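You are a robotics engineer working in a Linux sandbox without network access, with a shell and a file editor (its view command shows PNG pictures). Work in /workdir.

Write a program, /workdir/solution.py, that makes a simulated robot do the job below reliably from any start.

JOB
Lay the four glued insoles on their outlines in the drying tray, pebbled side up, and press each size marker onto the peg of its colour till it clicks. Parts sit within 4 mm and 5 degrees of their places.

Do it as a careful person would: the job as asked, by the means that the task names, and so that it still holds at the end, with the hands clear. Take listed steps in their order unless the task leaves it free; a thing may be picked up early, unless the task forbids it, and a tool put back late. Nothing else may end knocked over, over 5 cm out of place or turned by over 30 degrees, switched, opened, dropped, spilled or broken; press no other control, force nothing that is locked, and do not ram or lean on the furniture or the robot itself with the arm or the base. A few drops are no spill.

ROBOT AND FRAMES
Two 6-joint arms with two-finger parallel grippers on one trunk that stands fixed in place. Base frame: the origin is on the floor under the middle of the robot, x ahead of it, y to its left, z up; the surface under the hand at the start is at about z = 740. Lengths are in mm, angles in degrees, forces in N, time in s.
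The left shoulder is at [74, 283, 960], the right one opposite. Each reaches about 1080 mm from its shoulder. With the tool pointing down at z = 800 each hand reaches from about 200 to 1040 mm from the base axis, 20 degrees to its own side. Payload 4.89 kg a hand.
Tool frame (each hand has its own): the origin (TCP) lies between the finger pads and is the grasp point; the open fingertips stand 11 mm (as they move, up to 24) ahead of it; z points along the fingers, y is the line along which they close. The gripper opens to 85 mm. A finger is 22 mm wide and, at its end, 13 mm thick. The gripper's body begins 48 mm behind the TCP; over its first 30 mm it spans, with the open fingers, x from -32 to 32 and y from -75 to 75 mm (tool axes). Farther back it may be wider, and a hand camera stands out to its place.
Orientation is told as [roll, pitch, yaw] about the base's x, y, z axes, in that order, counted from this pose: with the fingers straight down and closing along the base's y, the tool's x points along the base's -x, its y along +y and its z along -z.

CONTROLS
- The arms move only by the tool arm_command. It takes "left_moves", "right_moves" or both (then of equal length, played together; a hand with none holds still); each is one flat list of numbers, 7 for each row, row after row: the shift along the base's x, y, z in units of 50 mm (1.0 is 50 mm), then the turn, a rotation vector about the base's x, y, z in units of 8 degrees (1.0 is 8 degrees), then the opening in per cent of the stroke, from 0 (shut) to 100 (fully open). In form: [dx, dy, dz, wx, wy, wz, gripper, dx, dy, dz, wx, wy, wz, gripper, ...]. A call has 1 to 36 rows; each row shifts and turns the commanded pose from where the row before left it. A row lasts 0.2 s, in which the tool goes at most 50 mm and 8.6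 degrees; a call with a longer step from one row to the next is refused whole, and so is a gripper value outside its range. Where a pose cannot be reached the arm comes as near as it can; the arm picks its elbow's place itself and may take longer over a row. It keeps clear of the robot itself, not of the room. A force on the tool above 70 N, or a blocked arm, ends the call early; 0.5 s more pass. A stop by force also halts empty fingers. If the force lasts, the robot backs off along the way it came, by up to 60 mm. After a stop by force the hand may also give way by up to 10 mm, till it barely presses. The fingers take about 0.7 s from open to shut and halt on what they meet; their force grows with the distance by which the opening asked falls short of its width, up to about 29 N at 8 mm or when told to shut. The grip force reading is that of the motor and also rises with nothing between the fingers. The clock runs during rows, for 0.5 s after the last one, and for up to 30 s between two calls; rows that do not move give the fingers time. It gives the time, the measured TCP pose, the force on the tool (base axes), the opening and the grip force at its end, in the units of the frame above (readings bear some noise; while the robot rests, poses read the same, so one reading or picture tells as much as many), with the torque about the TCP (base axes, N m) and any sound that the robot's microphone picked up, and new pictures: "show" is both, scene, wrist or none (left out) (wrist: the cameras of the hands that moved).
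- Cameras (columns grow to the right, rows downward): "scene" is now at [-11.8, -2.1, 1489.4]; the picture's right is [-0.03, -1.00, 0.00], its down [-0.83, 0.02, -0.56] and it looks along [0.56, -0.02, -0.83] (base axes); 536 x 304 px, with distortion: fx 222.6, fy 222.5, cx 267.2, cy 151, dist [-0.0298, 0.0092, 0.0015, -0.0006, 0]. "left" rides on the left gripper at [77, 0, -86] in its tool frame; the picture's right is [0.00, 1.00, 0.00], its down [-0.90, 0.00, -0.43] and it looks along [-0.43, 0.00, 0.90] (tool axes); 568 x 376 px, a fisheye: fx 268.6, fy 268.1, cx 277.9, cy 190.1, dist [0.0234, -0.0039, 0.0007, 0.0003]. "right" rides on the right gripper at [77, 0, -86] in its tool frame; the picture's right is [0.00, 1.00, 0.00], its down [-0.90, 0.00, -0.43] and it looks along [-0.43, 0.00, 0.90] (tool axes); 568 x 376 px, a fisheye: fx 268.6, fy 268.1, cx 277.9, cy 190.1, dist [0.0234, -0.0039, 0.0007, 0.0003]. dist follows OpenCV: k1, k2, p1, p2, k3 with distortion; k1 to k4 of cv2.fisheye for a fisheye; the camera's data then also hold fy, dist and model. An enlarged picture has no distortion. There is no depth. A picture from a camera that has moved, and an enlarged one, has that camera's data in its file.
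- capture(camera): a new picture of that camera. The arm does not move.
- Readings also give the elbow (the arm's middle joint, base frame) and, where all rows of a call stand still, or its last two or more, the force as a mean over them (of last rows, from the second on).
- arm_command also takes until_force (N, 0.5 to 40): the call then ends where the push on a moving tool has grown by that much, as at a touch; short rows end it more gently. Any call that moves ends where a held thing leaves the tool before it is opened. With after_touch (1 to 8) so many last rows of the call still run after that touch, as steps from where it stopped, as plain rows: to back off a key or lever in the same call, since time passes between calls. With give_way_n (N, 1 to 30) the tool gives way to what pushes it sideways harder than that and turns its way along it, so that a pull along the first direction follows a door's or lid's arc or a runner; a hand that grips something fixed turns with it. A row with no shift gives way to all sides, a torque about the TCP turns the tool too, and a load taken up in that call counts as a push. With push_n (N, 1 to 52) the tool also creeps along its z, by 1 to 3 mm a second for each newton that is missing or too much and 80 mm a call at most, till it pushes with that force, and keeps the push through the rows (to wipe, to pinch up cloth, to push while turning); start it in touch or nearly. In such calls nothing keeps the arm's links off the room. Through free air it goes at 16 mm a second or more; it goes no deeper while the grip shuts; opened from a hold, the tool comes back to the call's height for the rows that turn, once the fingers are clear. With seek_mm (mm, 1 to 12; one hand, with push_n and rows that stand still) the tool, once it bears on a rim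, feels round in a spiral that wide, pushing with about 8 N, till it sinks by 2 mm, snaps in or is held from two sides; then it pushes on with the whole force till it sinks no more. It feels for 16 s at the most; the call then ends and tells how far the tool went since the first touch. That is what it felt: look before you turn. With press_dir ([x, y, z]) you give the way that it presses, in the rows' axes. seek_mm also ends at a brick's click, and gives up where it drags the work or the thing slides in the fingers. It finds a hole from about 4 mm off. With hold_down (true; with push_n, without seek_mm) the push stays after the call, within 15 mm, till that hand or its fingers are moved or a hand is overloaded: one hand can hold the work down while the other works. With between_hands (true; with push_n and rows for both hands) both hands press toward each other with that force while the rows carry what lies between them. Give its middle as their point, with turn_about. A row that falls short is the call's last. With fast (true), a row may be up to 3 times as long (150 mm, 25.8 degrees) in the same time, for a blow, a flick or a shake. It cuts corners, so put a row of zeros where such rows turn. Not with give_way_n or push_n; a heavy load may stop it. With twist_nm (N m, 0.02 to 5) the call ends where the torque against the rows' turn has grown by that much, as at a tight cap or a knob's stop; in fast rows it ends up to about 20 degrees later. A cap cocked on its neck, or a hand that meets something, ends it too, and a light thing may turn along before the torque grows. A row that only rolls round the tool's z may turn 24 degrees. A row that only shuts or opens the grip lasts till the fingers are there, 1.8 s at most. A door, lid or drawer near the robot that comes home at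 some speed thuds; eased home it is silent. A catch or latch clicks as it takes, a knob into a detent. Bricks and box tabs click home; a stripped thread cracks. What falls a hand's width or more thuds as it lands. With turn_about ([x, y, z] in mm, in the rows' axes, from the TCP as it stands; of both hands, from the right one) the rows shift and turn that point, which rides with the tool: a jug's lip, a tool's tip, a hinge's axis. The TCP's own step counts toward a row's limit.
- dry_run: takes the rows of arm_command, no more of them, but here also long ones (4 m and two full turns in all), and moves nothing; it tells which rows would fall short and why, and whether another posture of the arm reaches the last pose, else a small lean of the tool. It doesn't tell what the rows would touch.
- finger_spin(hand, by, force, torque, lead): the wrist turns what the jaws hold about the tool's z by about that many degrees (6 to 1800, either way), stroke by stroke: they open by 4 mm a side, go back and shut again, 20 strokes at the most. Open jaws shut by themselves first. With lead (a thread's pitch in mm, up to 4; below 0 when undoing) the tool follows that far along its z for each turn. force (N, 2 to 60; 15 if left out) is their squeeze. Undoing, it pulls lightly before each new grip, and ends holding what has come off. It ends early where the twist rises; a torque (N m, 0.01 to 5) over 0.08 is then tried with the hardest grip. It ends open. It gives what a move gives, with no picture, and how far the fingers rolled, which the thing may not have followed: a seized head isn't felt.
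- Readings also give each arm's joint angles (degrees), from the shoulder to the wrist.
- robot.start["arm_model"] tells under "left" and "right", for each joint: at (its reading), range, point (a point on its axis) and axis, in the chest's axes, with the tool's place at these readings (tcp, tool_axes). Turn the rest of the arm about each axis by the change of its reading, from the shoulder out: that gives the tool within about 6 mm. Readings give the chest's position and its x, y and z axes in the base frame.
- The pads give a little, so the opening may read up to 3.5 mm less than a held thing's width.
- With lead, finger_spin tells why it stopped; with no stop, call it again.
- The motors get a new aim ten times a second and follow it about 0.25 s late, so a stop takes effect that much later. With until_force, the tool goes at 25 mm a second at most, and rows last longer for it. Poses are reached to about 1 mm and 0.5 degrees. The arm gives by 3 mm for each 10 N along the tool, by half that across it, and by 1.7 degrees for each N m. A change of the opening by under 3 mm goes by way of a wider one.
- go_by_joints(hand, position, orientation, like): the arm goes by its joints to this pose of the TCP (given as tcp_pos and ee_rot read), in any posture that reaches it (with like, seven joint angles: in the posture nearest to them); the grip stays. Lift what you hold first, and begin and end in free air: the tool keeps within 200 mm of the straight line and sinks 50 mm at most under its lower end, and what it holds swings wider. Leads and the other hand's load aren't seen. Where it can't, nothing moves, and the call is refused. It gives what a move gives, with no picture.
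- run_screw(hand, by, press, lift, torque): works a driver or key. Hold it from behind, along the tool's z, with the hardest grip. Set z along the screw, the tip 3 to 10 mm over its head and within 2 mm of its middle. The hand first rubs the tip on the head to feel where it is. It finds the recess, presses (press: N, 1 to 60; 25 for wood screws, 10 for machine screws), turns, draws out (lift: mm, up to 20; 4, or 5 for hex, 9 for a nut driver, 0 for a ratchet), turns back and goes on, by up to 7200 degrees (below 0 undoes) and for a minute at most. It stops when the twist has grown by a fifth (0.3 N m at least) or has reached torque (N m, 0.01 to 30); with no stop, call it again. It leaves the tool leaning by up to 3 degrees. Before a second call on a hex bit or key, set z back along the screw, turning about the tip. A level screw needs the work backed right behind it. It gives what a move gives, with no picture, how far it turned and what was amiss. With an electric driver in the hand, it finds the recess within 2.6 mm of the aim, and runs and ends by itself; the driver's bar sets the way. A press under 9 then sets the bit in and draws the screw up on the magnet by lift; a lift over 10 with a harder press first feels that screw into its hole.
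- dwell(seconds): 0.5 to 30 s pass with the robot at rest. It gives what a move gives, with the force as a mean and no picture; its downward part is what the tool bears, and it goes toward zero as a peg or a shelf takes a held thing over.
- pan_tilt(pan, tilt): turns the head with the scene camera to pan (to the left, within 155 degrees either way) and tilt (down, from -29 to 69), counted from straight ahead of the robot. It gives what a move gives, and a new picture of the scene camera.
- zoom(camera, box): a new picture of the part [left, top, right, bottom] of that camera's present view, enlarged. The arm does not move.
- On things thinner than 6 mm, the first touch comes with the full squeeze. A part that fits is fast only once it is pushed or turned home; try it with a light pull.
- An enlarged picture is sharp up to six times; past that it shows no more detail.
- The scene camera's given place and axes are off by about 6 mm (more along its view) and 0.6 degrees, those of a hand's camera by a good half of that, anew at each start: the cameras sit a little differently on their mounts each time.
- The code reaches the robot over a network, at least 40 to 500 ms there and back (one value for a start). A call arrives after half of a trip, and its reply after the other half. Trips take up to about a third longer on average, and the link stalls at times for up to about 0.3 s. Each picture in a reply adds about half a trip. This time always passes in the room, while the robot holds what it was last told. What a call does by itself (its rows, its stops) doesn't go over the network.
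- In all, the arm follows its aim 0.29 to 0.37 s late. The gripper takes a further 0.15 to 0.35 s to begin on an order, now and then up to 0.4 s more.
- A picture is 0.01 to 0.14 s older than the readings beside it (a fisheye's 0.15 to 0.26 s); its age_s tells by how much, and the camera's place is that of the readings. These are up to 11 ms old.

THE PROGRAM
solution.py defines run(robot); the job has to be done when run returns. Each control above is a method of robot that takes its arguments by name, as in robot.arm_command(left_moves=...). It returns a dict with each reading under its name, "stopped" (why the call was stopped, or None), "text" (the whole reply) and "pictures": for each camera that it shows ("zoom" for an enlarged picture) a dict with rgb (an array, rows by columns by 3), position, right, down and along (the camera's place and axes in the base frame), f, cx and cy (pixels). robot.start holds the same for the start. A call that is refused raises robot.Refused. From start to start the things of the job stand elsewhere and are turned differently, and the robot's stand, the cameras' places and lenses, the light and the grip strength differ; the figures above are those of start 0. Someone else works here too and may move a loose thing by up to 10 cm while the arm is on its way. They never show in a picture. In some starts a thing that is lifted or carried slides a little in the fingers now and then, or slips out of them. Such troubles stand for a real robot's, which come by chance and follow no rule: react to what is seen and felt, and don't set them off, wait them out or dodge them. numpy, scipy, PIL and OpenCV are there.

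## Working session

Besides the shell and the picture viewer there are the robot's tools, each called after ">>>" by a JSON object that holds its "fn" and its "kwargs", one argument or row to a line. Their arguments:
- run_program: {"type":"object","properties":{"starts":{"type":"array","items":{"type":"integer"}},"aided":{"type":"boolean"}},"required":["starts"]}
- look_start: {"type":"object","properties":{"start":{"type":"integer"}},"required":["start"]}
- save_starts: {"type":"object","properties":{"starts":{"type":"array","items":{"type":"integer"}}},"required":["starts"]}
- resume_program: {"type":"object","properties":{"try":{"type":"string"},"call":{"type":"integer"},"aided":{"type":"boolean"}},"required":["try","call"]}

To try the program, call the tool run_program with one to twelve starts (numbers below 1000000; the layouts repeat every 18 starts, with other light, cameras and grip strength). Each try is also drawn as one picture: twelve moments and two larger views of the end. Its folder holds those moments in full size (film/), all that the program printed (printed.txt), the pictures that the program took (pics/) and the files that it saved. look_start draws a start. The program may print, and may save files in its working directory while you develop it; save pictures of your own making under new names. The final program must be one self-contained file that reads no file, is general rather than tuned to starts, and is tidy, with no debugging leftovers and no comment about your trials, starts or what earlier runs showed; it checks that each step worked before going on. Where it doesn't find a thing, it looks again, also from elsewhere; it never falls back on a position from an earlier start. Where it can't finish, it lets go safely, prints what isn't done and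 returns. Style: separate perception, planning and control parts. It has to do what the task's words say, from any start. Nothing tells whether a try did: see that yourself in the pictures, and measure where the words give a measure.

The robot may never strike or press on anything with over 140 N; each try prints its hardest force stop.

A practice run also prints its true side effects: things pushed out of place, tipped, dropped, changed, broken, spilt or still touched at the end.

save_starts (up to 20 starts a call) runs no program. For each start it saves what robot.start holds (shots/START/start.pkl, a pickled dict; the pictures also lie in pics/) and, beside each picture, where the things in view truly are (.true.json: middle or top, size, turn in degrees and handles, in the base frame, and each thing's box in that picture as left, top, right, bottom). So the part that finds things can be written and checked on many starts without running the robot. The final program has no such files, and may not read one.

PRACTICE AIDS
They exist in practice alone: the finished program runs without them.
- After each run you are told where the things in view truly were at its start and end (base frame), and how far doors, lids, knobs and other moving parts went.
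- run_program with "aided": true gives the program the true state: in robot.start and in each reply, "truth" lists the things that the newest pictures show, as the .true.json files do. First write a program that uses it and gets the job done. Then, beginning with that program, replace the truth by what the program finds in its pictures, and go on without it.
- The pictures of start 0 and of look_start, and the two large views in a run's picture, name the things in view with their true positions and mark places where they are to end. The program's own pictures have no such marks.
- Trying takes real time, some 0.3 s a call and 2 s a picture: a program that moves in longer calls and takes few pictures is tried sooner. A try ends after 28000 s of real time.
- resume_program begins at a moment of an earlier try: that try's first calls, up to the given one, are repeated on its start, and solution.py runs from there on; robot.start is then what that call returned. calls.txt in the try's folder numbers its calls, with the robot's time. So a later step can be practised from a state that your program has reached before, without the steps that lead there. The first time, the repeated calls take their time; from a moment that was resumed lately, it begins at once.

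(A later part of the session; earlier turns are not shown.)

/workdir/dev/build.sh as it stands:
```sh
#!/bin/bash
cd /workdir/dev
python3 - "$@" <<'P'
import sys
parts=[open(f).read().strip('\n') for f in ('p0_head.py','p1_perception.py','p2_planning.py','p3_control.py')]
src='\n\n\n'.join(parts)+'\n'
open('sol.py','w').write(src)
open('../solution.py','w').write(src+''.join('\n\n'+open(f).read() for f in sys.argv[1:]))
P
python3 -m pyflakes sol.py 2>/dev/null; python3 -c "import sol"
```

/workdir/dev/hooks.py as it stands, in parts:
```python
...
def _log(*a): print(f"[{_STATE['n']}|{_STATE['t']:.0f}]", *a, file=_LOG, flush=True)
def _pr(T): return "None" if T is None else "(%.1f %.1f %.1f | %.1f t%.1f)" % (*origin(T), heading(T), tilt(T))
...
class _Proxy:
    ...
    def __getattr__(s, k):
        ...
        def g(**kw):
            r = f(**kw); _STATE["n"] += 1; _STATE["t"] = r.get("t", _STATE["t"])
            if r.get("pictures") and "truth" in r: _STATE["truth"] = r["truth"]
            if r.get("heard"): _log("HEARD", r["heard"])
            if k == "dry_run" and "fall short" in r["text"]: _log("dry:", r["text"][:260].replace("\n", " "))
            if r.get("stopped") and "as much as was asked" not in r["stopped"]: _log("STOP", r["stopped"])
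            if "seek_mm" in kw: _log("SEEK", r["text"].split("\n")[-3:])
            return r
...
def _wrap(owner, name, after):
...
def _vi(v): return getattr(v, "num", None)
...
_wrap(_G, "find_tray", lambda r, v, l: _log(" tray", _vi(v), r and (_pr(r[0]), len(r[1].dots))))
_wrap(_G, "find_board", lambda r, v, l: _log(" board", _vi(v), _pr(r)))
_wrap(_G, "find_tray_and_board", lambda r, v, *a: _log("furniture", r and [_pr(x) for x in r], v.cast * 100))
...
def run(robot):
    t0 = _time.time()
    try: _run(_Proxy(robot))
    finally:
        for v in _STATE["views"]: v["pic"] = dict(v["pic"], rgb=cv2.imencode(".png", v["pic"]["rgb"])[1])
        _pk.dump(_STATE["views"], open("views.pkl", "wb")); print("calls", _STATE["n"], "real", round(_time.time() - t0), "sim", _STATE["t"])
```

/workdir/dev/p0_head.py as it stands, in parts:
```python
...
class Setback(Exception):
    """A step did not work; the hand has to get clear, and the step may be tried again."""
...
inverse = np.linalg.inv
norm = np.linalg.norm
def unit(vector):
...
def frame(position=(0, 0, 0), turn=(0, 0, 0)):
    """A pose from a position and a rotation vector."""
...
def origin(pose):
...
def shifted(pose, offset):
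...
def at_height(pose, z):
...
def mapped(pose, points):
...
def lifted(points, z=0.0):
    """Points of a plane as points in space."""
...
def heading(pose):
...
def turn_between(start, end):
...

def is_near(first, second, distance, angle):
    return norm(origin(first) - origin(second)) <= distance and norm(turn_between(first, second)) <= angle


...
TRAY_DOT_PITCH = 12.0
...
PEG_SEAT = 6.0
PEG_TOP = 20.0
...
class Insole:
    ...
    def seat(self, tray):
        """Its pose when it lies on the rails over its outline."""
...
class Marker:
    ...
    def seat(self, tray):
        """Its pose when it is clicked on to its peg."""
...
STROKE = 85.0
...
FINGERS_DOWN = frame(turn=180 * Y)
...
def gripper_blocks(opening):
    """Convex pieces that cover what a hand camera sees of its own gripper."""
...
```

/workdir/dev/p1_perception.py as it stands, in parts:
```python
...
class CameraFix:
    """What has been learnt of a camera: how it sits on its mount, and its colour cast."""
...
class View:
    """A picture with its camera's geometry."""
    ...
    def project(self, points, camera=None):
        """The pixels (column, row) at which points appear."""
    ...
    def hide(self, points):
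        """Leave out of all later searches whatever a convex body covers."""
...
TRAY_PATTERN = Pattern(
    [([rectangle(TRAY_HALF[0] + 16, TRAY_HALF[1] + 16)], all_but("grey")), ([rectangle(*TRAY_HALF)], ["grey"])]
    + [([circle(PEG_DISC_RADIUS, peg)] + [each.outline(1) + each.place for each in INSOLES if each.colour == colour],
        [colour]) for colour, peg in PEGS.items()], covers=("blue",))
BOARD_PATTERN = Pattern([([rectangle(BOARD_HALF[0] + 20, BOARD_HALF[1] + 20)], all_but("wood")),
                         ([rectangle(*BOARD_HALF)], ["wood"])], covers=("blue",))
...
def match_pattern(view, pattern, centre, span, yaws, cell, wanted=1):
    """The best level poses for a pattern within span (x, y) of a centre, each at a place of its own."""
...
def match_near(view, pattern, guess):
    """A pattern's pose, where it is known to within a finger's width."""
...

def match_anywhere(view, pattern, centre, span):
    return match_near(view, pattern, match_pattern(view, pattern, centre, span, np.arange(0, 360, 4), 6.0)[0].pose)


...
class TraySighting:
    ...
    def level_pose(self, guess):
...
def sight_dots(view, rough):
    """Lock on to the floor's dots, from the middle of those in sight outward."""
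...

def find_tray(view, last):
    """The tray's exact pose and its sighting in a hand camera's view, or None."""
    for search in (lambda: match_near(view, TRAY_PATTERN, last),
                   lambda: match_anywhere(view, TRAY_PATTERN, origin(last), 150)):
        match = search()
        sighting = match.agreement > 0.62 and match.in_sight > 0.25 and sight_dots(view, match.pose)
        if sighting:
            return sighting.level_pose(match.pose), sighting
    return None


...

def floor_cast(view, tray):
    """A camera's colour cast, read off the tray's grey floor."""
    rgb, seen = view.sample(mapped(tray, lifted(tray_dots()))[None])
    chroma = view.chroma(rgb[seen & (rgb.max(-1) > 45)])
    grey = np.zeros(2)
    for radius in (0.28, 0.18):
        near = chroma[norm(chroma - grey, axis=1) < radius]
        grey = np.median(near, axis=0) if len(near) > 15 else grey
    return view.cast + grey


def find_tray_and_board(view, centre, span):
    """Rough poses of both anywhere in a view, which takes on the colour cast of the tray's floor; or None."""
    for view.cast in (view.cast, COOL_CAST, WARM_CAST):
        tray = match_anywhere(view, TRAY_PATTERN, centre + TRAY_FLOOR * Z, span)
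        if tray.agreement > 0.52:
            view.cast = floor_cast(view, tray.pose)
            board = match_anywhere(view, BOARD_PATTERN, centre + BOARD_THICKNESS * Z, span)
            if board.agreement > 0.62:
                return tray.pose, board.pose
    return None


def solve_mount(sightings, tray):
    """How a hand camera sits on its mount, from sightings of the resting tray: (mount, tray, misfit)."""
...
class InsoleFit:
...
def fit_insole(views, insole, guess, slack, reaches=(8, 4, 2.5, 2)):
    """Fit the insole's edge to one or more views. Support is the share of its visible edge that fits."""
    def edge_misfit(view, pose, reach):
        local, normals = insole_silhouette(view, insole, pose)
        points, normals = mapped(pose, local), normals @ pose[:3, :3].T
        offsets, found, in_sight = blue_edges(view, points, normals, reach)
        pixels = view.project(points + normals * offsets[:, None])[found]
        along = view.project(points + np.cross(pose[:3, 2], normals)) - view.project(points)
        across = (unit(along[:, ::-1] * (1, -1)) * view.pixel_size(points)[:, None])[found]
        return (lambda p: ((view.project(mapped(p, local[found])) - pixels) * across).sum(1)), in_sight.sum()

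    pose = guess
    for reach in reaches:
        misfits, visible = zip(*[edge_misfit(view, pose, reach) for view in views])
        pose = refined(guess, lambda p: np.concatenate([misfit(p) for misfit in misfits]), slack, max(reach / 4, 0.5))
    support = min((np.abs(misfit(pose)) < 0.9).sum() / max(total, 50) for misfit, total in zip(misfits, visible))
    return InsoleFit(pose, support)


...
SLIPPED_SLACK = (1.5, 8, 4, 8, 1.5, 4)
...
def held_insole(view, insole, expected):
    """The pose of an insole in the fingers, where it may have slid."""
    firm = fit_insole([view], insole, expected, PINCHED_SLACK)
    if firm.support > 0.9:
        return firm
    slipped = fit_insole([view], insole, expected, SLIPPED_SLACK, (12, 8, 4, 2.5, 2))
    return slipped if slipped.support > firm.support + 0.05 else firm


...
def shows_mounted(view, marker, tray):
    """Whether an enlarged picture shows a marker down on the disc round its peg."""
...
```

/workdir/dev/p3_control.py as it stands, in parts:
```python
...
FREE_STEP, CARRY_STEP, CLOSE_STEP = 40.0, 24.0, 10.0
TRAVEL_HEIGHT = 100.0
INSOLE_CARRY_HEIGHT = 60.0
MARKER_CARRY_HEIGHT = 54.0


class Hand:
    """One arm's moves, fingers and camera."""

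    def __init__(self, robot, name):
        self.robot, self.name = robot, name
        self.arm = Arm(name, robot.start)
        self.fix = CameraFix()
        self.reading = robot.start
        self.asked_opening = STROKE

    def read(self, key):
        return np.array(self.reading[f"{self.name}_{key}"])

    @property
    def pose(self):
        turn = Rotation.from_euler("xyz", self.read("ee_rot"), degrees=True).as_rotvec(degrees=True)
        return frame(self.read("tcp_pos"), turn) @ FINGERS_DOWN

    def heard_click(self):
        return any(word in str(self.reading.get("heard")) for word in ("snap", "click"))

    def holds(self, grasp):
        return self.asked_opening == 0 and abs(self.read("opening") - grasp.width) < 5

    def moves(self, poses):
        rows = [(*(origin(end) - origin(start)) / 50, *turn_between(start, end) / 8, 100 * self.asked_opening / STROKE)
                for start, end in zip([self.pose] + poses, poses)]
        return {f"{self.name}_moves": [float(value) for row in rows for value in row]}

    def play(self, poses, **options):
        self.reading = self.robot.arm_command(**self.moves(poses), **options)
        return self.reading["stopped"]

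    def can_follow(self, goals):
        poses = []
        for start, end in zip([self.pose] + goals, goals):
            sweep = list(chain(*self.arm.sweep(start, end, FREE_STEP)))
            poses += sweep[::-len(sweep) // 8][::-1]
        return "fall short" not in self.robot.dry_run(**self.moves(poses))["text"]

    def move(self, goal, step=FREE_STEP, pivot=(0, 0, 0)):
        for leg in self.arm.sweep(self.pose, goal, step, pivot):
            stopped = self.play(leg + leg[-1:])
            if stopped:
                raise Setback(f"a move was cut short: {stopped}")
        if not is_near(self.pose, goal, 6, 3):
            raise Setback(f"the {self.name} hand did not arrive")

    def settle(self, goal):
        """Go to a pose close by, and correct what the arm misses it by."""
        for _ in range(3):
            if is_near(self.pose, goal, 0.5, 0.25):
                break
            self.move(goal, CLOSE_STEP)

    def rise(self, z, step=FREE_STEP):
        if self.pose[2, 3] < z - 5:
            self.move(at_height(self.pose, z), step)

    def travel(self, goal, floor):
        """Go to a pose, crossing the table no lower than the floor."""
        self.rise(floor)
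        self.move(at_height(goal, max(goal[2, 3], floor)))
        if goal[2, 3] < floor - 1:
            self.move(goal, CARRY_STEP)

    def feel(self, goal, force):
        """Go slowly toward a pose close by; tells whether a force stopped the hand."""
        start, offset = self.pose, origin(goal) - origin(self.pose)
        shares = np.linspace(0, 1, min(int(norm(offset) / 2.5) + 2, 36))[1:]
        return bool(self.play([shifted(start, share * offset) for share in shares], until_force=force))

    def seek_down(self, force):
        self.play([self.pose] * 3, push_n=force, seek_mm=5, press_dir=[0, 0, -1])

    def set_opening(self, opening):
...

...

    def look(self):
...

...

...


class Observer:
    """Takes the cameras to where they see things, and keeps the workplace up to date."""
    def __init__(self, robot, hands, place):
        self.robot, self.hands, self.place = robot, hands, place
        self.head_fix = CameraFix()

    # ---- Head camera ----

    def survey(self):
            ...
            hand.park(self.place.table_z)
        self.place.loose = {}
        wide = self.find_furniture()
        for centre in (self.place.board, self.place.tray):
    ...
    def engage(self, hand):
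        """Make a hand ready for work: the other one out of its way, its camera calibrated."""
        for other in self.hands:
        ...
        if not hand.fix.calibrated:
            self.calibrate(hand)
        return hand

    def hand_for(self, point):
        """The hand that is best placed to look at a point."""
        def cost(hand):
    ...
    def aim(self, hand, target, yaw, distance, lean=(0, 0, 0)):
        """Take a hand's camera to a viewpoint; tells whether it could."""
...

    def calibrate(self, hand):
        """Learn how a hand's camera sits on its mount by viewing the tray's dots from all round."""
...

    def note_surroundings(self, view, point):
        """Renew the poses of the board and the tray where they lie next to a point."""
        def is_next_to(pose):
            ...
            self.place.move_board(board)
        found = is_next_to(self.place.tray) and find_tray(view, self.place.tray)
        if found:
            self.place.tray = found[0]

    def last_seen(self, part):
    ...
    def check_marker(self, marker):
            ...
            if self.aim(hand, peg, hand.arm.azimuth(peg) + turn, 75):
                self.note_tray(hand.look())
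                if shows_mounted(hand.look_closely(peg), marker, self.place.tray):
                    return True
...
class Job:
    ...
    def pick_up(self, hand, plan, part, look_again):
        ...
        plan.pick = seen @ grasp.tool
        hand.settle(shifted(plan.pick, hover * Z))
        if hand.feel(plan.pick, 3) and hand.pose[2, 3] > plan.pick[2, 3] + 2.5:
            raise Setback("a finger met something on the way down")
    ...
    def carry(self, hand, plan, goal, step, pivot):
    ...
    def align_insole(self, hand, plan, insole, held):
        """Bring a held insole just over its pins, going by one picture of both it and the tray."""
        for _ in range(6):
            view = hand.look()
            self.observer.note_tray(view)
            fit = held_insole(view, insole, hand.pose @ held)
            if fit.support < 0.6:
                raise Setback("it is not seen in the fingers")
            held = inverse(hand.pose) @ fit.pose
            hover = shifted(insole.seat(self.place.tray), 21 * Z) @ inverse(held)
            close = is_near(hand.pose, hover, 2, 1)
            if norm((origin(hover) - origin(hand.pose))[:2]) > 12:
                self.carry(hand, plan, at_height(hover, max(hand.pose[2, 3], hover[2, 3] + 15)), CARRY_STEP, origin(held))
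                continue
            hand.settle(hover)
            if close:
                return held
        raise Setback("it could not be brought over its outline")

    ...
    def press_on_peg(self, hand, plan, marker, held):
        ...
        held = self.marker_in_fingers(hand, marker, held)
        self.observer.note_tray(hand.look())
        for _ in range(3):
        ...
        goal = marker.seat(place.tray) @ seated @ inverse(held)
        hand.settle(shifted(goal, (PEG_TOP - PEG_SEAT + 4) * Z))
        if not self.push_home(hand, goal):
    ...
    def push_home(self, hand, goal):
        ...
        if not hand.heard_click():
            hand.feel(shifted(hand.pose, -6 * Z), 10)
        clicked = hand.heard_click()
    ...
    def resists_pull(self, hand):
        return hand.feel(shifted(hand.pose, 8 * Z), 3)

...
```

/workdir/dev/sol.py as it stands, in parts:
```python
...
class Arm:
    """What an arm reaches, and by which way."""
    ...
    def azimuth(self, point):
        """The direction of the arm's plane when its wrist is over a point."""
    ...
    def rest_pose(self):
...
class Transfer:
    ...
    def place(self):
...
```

```bash
cd /workdir/dev; python3 - <<'E'
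s=open('p1_perception.py').read()
a=s.index('def find_tray(view');b=s.index('def floor_cast')
s=s[:a]+'''def tray_agreement(view, pose):
    return match_pattern(view, TRAY_PATTERN, origin(pose), 0, [heading(pose)], 2.5)[0].agreement


def confirm_tray(view, pose):
    """The tray's exact pose and its sighting, if it stands where it is expected; else None."""
    sighting = sight_dots(view, pose) if tray_agreement(view, pose) > 0.52 else None
    exact = sighting and sighting.level_pose(pose)
    return (exact, sighting) if sighting and is_near(exact, pose, 3.5, 1) else None


def find_tray(view, last):
    """The tray's exact pose and its sighting, or None. The dots fix it but for whole steps, which the colours tell."""
    for search in (match_near, match_round):
        rough = search(view, TRAY_PATTERN, last)
        starts = [rough.pose @ frame(lifted(step) * TRAY_DOT_PITCH) for step in product((0, 0.5), repeat=2)]
        for start in starts if rough.agreement > 0.5 else []:
            sighting = sight_dots(view, start)
            if sighting:
                locked = sighting.level_pose(start)
                poses = [locked @ frame(lifted(step) * TRAY_DOT_PITCH) for step in product((-1, 0, 1), repeat=2)]
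                scores = np.array([tray_agreement(view, pose) for pose in poses])
                second, best = np.argsort(scores)[-2:]
                if scores[best] > max(scores[second] + 0.05, 0.58):
                    return confirm_tray(view, poses[best])
                break
    return None


def find_board(view, last):
    for search in (match_near, match_round):
        match = search(view, BOARD_PATTERN, last)
        if match.agreement > 0.75 and match.in_sight > 0.35:
            return match.pose
    return None


'''+s[b:]
s=s.replace('''def match_anywhere(view, pattern, centre, span):
    return match_near(view, pattern, match_pattern(view, pattern, centre, span, np.arange(0, 360, 4), 6.0)[0].pose)
''','''def match_round(view, pattern, guess):
    """A pattern's pose, where someone may have pushed it aside."""
    yaws = heading(guess) + np.arange(-48, 49, 4)
    return match_near(view, pattern, match_pattern(view, pattern, origin(guess), 130, yaws, 6.0)[0].pose)


def match_anywhere(view, pattern, centre, span):
    return match_near(view, pattern, match_pattern(view, pattern, centre, span, np.arange(0, 360, 4), 6.0)[0].pose)
''')
s=s.replace('if tray.agreement > 0.52:\n            view.cast','if tray.agreement > 0.45:\n            view.cast').replace('board.agreement > 0.62','board.agreement > 0.5')
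s=s.replace('''    if firm.support > 0.9:
        return firm
    slipped = fit_insole([view], insole, expected, SLIPPED_SLACK, (12, 8, 4, 2.5, 2))
    return slipped if slipped.support > firm.support + 0.05 else firm
''','''    if firm.support > 0.93 and is_near(firm.pose, expected, 1.5, 1):
        return firm
    slipped = fit_insole([view], insole, expected, SLIPPED_SLACK, (12, 8, 4, 2.5, 2))
    return slipped if slipped.support > firm.support - 0.02 else firm
''')
s=s.replace('''    support = min((np.abs(misfit(pose)) < 0.9).sum() / max(total, 50) for misfit, total in zip(misfits, visible))
    return InsoleFit(pose, support)''','''    support = min((np.abs(misfit(pose)) < 0.9).sum() / max(total, 50) for misfit, total in zip(misfits, visible))
    return InsoleFit(pose, min(support, 1.0))''')
open('p1_perception.py','w').write(s)

s=open('p0_head.py').read()
s=s.replace('''def is_near(first''','''def blended(start, end, share):
    """The pose a share of the way from one pose to another."""
    turned = frame(turn=share * turn_between(start, end)) @ start
    return shifted(turned, origin(start) + share * (origin(end) - origin(start)) - origin(turned))


def is_near(first''')
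open('p0_head.py','w').write(s)

s=open('p3_control.py').read()
a=s.index('class Hand:');b=s.index('class Observer')
s=s[:a]+'''class Hand:
    """One arm's moves, fingers and camera."""

    def __init__(self, robot, name):
        self.robot, self.name = robot, name
        self.arm = Arm(name, robot.start)
        self.fix = CameraFix()
        self.reading = robot.start
        self.commanded, self.asked_opening = self.pose, STROKE
        self.lens = View(robot.start["pictures"][name], self.fix)
        self.camera_in_tool = inverse(self.pose) @ self.lens.stated

    def read(self, key):
        return np.array(self.reading[f"{self.name}_{key}"])

    @property
    def pose(self):
        turn = Rotation.from_euler("xyz", self.read("ee_rot"), degrees=True).as_rotvec(degrees=True)
        return frame(self.read("tcp_pos"), turn) @ FINGERS_DOWN

    def heard_click(self):
        return any(word in str(self.reading.get("heard")) for word in ("snap", "click"))

    def holds(self, grasp):
        return self.asked_opening == 0 and abs(self.read("opening") - grasp.width) < 5

    def moves(self, poses):
        rows = [(*(origin(end) - origin(start)) / 50, *turn_between(start, end) / 8, 100 * self.asked_opening / STROKE)
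                for start, end in zip([self.commanded] + poses, poses)]
        return {f"{self.name}_moves": [float(value) for row in rows for value in row]}

    def play(self, poses, **options):
        """Run poses as rows. Readings carry the joints' backlash, so they only nudge the commanded pose."""
        self.reading = self.robot.arm_command(**self.moves(poses), **options)
        on_course = not self.reading["stopped"] and is_near(self.pose, poses[-1], 3, 1.5)
        self.commanded = blended(poses[-1], self.pose, 0.2 if on_course else 1)
        return self.reading["stopped"]

    def can_follow(self, goals):
        poses = []
        for start, end in zip([self.commanded] + goals, goals):
            sweep = list(chain(*self.arm.sweep(start, end, FREE_STEP)))
            poses += sweep[::-len(sweep) // 8][::-1]
        return "fall short" not in self.robot.dry_run(**self.moves(poses))["text"]

    def move(self, goal, step=FREE_STEP, pivot=(0, 0, 0)):
        for leg in self.arm.sweep(self.commanded, goal, step, pivot):
            stopped = self.play(leg + leg[-1:])
            if stopped:
                raise Setback(f"a move was cut short: {stopped}")
        if not is_near(self.pose, goal, 6, 3):
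            raise Setback(f"the {self.name} hand did not arrive")

    def rise(self, z, step=FREE_STEP):
        if self.pose[2, 3] < z - 12:
            self.move(at_height(self.commanded, z), step)

    def travel(self, goal, floor):
        """Go to a pose, crossing the table no lower than the floor."""
        self.rise(floor)
        self.move(at_height(goal, max(goal[2, 3], floor)))
        if goal[2, 3] < floor - 1:
            self.move(goal, CARRY_STEP)

    def feel(self, goal, force):
        """Go slowly toward a pose close by; tells whether a force stopped the hand."""
        rows = min(int(norm(origin(goal) - origin(self.commanded)) / 3) + 1, 36)
        return bool(self.play([blended(self.commanded, goal, (row + 1) / rows) for row in range(rows)], until_force=force))

    def seek_down(self, force):
        self.play([self.commanded] * 3, push_n=force, seek_mm=5, press_dir=[0, 0, -1])
        self.commanded = self.pose

    def set_opening(self, opening):
        self.asked_opening = min(opening, STROKE)
        self.play([self.commanded])

    def park(self, table_z):
        if not is_near(self.pose, self.arm.rest_pose(), 20, 10):
            self.travel(self.arm.rest_pose(), table_z + TRAVEL_HEIGHT)

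    def look(self):
        view = View(self.robot.capture(camera=self.name)["pictures"][self.name], self.fix)
        for block in gripper_blocks(self.read("opening")):
            view.hide(mapped(self.pose, block))
        return view

    def look_closely(self, point):
        """An enlarged picture of what lies round a point."""
        middle = self.lens.project(point, self.pose @ self.camera_in_tool @ self.fix.mount)
        corner = np.clip(middle - 60, 0, np.array(self.lens.clear.shape[::-1]) - 120)
        box = [int(value) for value in (*corner, *(corner + 120))]
        return View(self.robot.zoom(camera=self.name, box=box)["pictures"]["zoom"], self.fix)


'''+s[b:]
s=s.replace('''        self.head_fix = CameraFix()

    # ---- Head''','''        self.head_fix = CameraFix()
        self.tray_is_exact = False

    # ---- Head''')
s=s.replace('''        self.place.loose = {}
        wide''','''        self.place.loose, self.tray_is_exact = {}, False
        wide''')
s=s.replace('''        """Make a hand ready for work: the other one out of its way, its camera calibrated."""''','''        """Make a hand ready for work: the other one out of its way, its camera calibrated, the tray measured."""''')
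s=s.replace('''            self.calibrate(hand)
        return hand
''','''            self.calibrate(hand)
        if not self.tray_is_exact and not any(self.view_tray(hand, turn, 130) for turn in (0, 70, -70)):
            raise Setback("the tray is not in sight")
        return hand
''')
a=s.index('    def calibrate(self, hand):');b=s.index('    def note_surroundings')
s=s[:a]+'''    def view_tray(self, hand, turn, distance, lean=0):
        """Measure the tray from a viewpoint over it; gives the sighting, or None."""
        toward_arm = lifted((hand.arm.base - origin(self.place.tray))[:2])
        target = origin(self.place.tray) + unit(toward_arm) * np.clip(norm(toward_arm) - 650, -60, 140)
        if not self.aim(hand, target, hand.arm.azimuth(target) + turn, distance, lean * X):
            return None
        view = hand.look()
        if not hand.fix.calibrated:
            hand.fix.cast = view.cast = floor_cast(view, self.place.tray)
        found = find_tray(view, self.place.tray)
        if found:
            self.place.tray, self.tray_is_exact = found[0], hand.fix.calibrated
        return found and found[1]

    def calibrate(self, hand):
        """Learn how a hand's camera sits on its mount by viewing the tray's dots from all round."""
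        for _ in range(3):
            sightings = [self.view_tray(hand, *viewpoint) for viewpoint in CALIBRATION_VIEWS]
            sightings = [sighting for sighting in sightings if sighting]
            if len(sightings) >= 4:
                mount, tray, misfit = solve_mount(sightings, self.place.tray)
                if misfit < 0.4:
                    hand.fix.mount, hand.fix.calibrated = mount, True
                    self.place.tray, self.tray_is_exact = tray, True
                    return
        raise Setback(f"the {hand.name} camera could not be calibrated")

    def note_tray(self, view):
        """Renew the tray's pose from a view; tells whether the view shows it."""
        found = confirm_tray(view, self.place.tray) or find_tray(view, self.place.tray)
        if found:
            self.place.tray = found[0]
        return bool(found)

    def look_at_tray(self, hand):
        """A view that shows the tray, from where the hand is or else from higher up."""
        for _ in range(3):
            view = hand.look()
            if self.note_tray(view):
                return view
            hand.rise(hand.pose[2, 3] + 35, CLOSE_STEP)
        raise Setback("the tray is not where it was")

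'''+s[b:]
s=s.replace('''        found = is_next_to(self.place.tray) and find_tray(view, self.place.tray)
        if found:
            self.place.tray = found[0]
''','''        if is_next_to(self.place.tray):
            self.note_tray(view)
''')
s=s.replace('self.note_tray(hand.look())\n                if shows_mounted(hand.look_closely(peg)','self.look_at_tray(hand)\n                if shows_mounted(hand.look_closely(origin(marker.seat(self.place.tray)))')
s=s.replace('self.observer.note_tray(hand.look())','self.observer.look_at_tray(hand)')
s=s.replace('''MARKER_CARRY_HEIGHT = 54.0
''','''MARKER_CARRY_HEIGHT = 54.0
# Turn, distance and sideways lean of the hand.
CALIBRATION_VIEWS = ((135, 150, 0), (65, 110, 20), (0, 90, -20), (-135, 120, 0), (-65, 150, 10))
''')
s=s.replace('''        hand.settle(shifted(plan.pick, hover * Z))
''','''        if not is_near(seen, pose, 1, 1):
            hand.move(shifted(plan.pick, hover * Z), CLOSE_STEP)
''')
a=s.index('        for _ in range(6):\n            view = hand.look()');b=s.index('        raise Setback("it could not be brought over')
s=s[:a]+'''        for _ in range(6):
            fit = held_insole(self.observer.look_at_tray(hand), insole, hand.pose @ held)
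            if fit.support < 0.6:
                raise Setback("it is not seen in the fingers")
            held = inverse(hand.pose) @ fit.pose
            hover = shifted(insole.seat(self.place.tray), 21 * Z)
            if is_near(fit.pose, hover, 1.3, 0.7):
                return held
            if norm((origin(hover) - origin(fit.pose))[:2]) > 12:
                hand.rise(hand.pose[2, 3] + self.place.table_z + INSOLE_CARRY_HEIGHT - fit.pose[2, 3], CLOSE_STEP)
                hover = at_height(hover, (hand.pose @ held)[2, 3])
            self.carry(hand, plan, hover @ inverse(held), CLOSE_STEP, origin(held))
            if is_near(fit.pose, hover, 2.5, 1.2) and hover[2, 3] < insole.seat(self.place.tray)[2, 3] + 22:
                return held
'''+s[b:]
s=s.replace("hand.settle(shifted(goal, (PEG_TOP - PEG_SEAT + 4) * Z))","hand.move(shifted(goal, (PEG_TOP - PEG_SEAT + 4) * Z), CLOSE_STEP)")
s=s.replace("hand.feel(shifted(hand.pose, -6 * Z), 10)","hand.feel(shifted(hand.commanded, -6 * Z), 10)").replace("hand.feel(shifted(hand.pose, 8 * Z), 3)","hand.feel(shifted(hand.commanded, 8 * Z), 3)")
open('p3_control.py','w').write(s)

s=open('hooks.py').read()
s=s.replace('''            r = f(**kw); _STATE''','''            t0 = _time.time(); r = f(**kw); c = _STATE.setdefault("time", {}).setdefault(k, [0, 0]); c[0] += 1; c[1] = round(c[1] + _time.time() - t0, 1); _STATE''')
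s=s.replace('"sim", _STATE["t"])','"sim", _STATE["t"], _STATE["time"], "cpu", round(_time.process_time()))')
s=s.replace('_wrap(_G, "find_board"','_wrap(_G, "confirm_tray", lambda r, v, l: _log(" confirm", _vi(v), r and (_pr(r[0]), len(r[1].dots))))\n_wrap(_G, "find_board"')
open('hooks.py','w').write(s)
E
./build.sh hooks.py
```

```text
(no output)
```

>>> {"fn": "run_program", "kwargs": {
  "starts": [0,1],
  "aided": true
}}

```text
start 0: the program ran to its end; ended at 559 s after 257 calls; force stops 0; side effects: none; picture: runs/009_start0/film.png
truly, at the start (base frame, mm): drying tray middle [538.0, -197.0, 753.0], turned -89.0 degrees; small left insole middle [527.0, 284.0, 764.0], turned -92.0 degrees; small right insole middle [535.0, 80.0, 764.0], turned -91.0 degrees; large left insole middle [531.0, 182.0, 764.0], turned -88.0 degrees; large right insole middle [531.0, 390.0, 764.0], turned -89.0 degrees; size marker middle [339.0, 93.0, 751.0], turned -127.0 degrees; size marker middle [382.0, 275.0, 759.0], turned 70.0 degrees; sample label middle [683.0, 605.0, 815.0], turned -90.0 degrees; insole board middle [515.0, 235.0, 750.0], turned -90.0 degrees; label feeder middle [721.0, 604.0, 777.0], turned -90.0 degrees; drying tray leaflet middle [835.0, 9.0, 873.0], turned -83.0 degrees; orange-banded insole pair middle [582.0, 619.0, 749.0], turned -178.0 degrees; green-banded insole pair middle [488.0, 620.0, 749.0], turned 178.0 degrees
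truly, at the end (base frame, mm): drying tray middle [538.0, -197.0, 753.0], turned -89.0 degrees; small left insole middle [533.0, -49.0, 757.0], turned -89.0 degrees; small right insole middle [534.0, -139.0, 757.0], turned -89.0 degrees; large left insole middle [552.0, -243.0, 757.0], turned -89.0 degrees; large right insole middle [554.0, -343.0, 757.0], turned -89.0 degrees; size marker middle [412.0, -96.0, 763.0], turned -127.0 degrees; size marker middle [415.0, -295.0, 763.0], turned 71.0 degrees; yellow-banded insole pair middle [394.0, 619.0, 749.0], turned -177.0 degrees; green-banded insole pair middle [488.0, 620.0, 749.0], turned 178.0 degrees; yellow duster middle [500.0, -574.0, 754.0]; orange-banded insole pair middle [582.0, 619.0, 749.0], turned -178.0 degrees; sample label middle [683.0, 605.0, 815.0], turned -90.0 degrees; sample box right inner wall middle [490.0, 803.0, 741.0], turned to 0.0 degrees (shut 90.0, open 0.0); green buffing cloth middle [665.0, -582.0, 762.0]; try-on sock middle [549.0, -805.0, 743.0]; sample box right wall top middle [490.0, 842.0, 741.0], turned to 0.0 degrees (shut 90.0, open 0.0)
truly, parts that move: sample box right inner wall turns from 90 (shut) to 0 (open) degrees: 0 at the start, 0 to 0 on the way, 0 at the end; sample box right wall top turns from 90 (shut) to 0 (open) degrees: 0 at the start, 0 to 0 on the way, 0 at the end; sample box right outer wall turns from 90 (shut) to 0 (open) degrees: -0 at the start, -0 to -0 on the way, -0 at the end; sample box right front ear turns from 90 (shut) to 0 (open) degrees: -0 at the start, -0 to -0 on the way, -0 at the end
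small left insole: a move was cut short: stopped in row 10 (right hand): the held thing left the tool; the commanded pose is now the measured one
All insoles and markers are in their places.
calls 257 real 625 sim 558.7 {'arm_command': [133, 387.4], 'pan_tilt': [2, 4.2], 'zoom': [16, 32.3], 'dry_run': [51, 45.6], 'capture': [55, 117.4]} cpu 43

start 1: the program ran to its end; ended at 1239 s after 512 calls; force stops 0; side effects: none; picture: runs/009_start1/film.png
truly, at the start (base frame, mm): drying tray middle [574.0, -305.0, 753.0], turned -90.0 degrees; small left insole middle [577.0, 184.0, 764.0], turned -92.0 degrees; small right insole middle [585.0, -20.0, 764.0], turned -91.0 degrees; large left insole middle [581.0, 82.0, 764.0], turned -88.0 degrees; large right insole middle [581.0, 290.0, 764.0], turned -89.0 degrees; size marker middle [408.0, -69.0, 755.0], turned -167.0 degrees; size marker middle [402.0, 146.0, 752.0], turned -91.0 degrees; sample label middle [733.0, 505.0, 815.0], turned -90.0 degrees; label feeder middle [771.0, 504.0, 777.0], turned -90.0 degrees; orange-banded insole pair middle [632.0, 519.0, 749.0], turned -178.0 degrees; insole board middle [565.0, 135.0, 750.0], turned -90.0 degrees; green-banded insole pair middle [538.0, 520.0, 749.0], turned 178.0 degrees; yellow-banded insole pair middle [444.0, 519.0, 749.0], turned -177.0 degrees
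truly, at the end (base frame, mm): drying tray middle [574.0, -305.0, 753.0], turned -90.0 degrees; small left insole middle [570.0, -156.0, 757.0], turned -90.0 degrees; small right insole middle [571.0, -246.0, 757.0], turned -90.0 degrees; large left insole middle [587.0, -350.0, 757.0], turned -90.0 degrees; large right insole middle [588.0, -451.0, 757.0], turned -90.0 degrees; size marker middle [449.0, -202.0, 764.0], turned -172.0 degrees; size marker middle [559.0, -83.0, 751.0], turned -170.0 degrees; yellow-banded insole pair middle [444.0, 519.0, 749.0], turned -177.0 degrees; yellow duster middle [550.0, -674.0, 754.0]; sample box right inner wall middle [540.0, 703.0, 741.0], turned to 0.0 degrees (shut 90.0, open 0.0); green-banded insole pair middle [538.0, 520.0, 749.0], turned 178.0 degrees; sample box right wall top middle [540.0, 742.0, 741.0], turned to 0.0 degrees (shut 90.0, open 0.0); sample box right front ear middle [448.0, 797.0, 741.0], turned to -0.0 degrees (shut 90.0, open 0.0); sample box right outer wall middle [540.0, 782.0, 741.0], turned to -0.0 degrees (shut 90.0, open 0.0); orange-banded insole pair middle [632.0, 519.0, 749.0], turned -178.0 degrees; sample label middle [733.0, 505.0, 815.0], turned -90.0 degrees
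truly, parts that move: sample box right inner wall turns from 90 (shut) to 0 (open) degrees: 0 at the start, 0 to 0 on the way, 0 at the end; sample box right wall top turns from 90 (shut) to 0 (open) degrees: 0 at the start, 0 to 0 on the way, 0 at the end; sample box right front ear turns from 90 (shut) to 0 (open) degrees: -0 at the start, -0 to -0 on the way, -0 at the end; sample box right outer wall turns from 90 (shut) to 0 (open) degrees: -0 at the start, -0 to -0 on the way, -0 at the end
large left insole: a move was cut short: stopped in row 14 (right hand): the held thing left the tool; the commanded pose is now the measured one
large left insole: a move was cut short: stopped in row 10 (right hand): the held thing left the tool; the commanded pose is now the measured one
large right insole: a move was cut short: stopped in row 24 (right hand): the held thing left the tool; the commanded pose is now the measured one
red marker: it did not click
red marker: it did not click
red marker: it did not click
red marker: it did not click
red marker: it did not click
while setting a part down: a move was cut short: stopped in row 28 (right hand): the held thing left the tool; the commanded pose is now the measured one
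red marker: no grasp is free and in reach
Stopped: red marker did not work.
Not done: red marker
calls 512 real 1592 sim 1239.1 {'arm_command': [293, 1144.9], 'pan_tilt': [9, 20.4], 'zoom': [51, 107.7], 'dry_run': [87, 78.5], 'capture': [72, 154.7]} cpu 89
```

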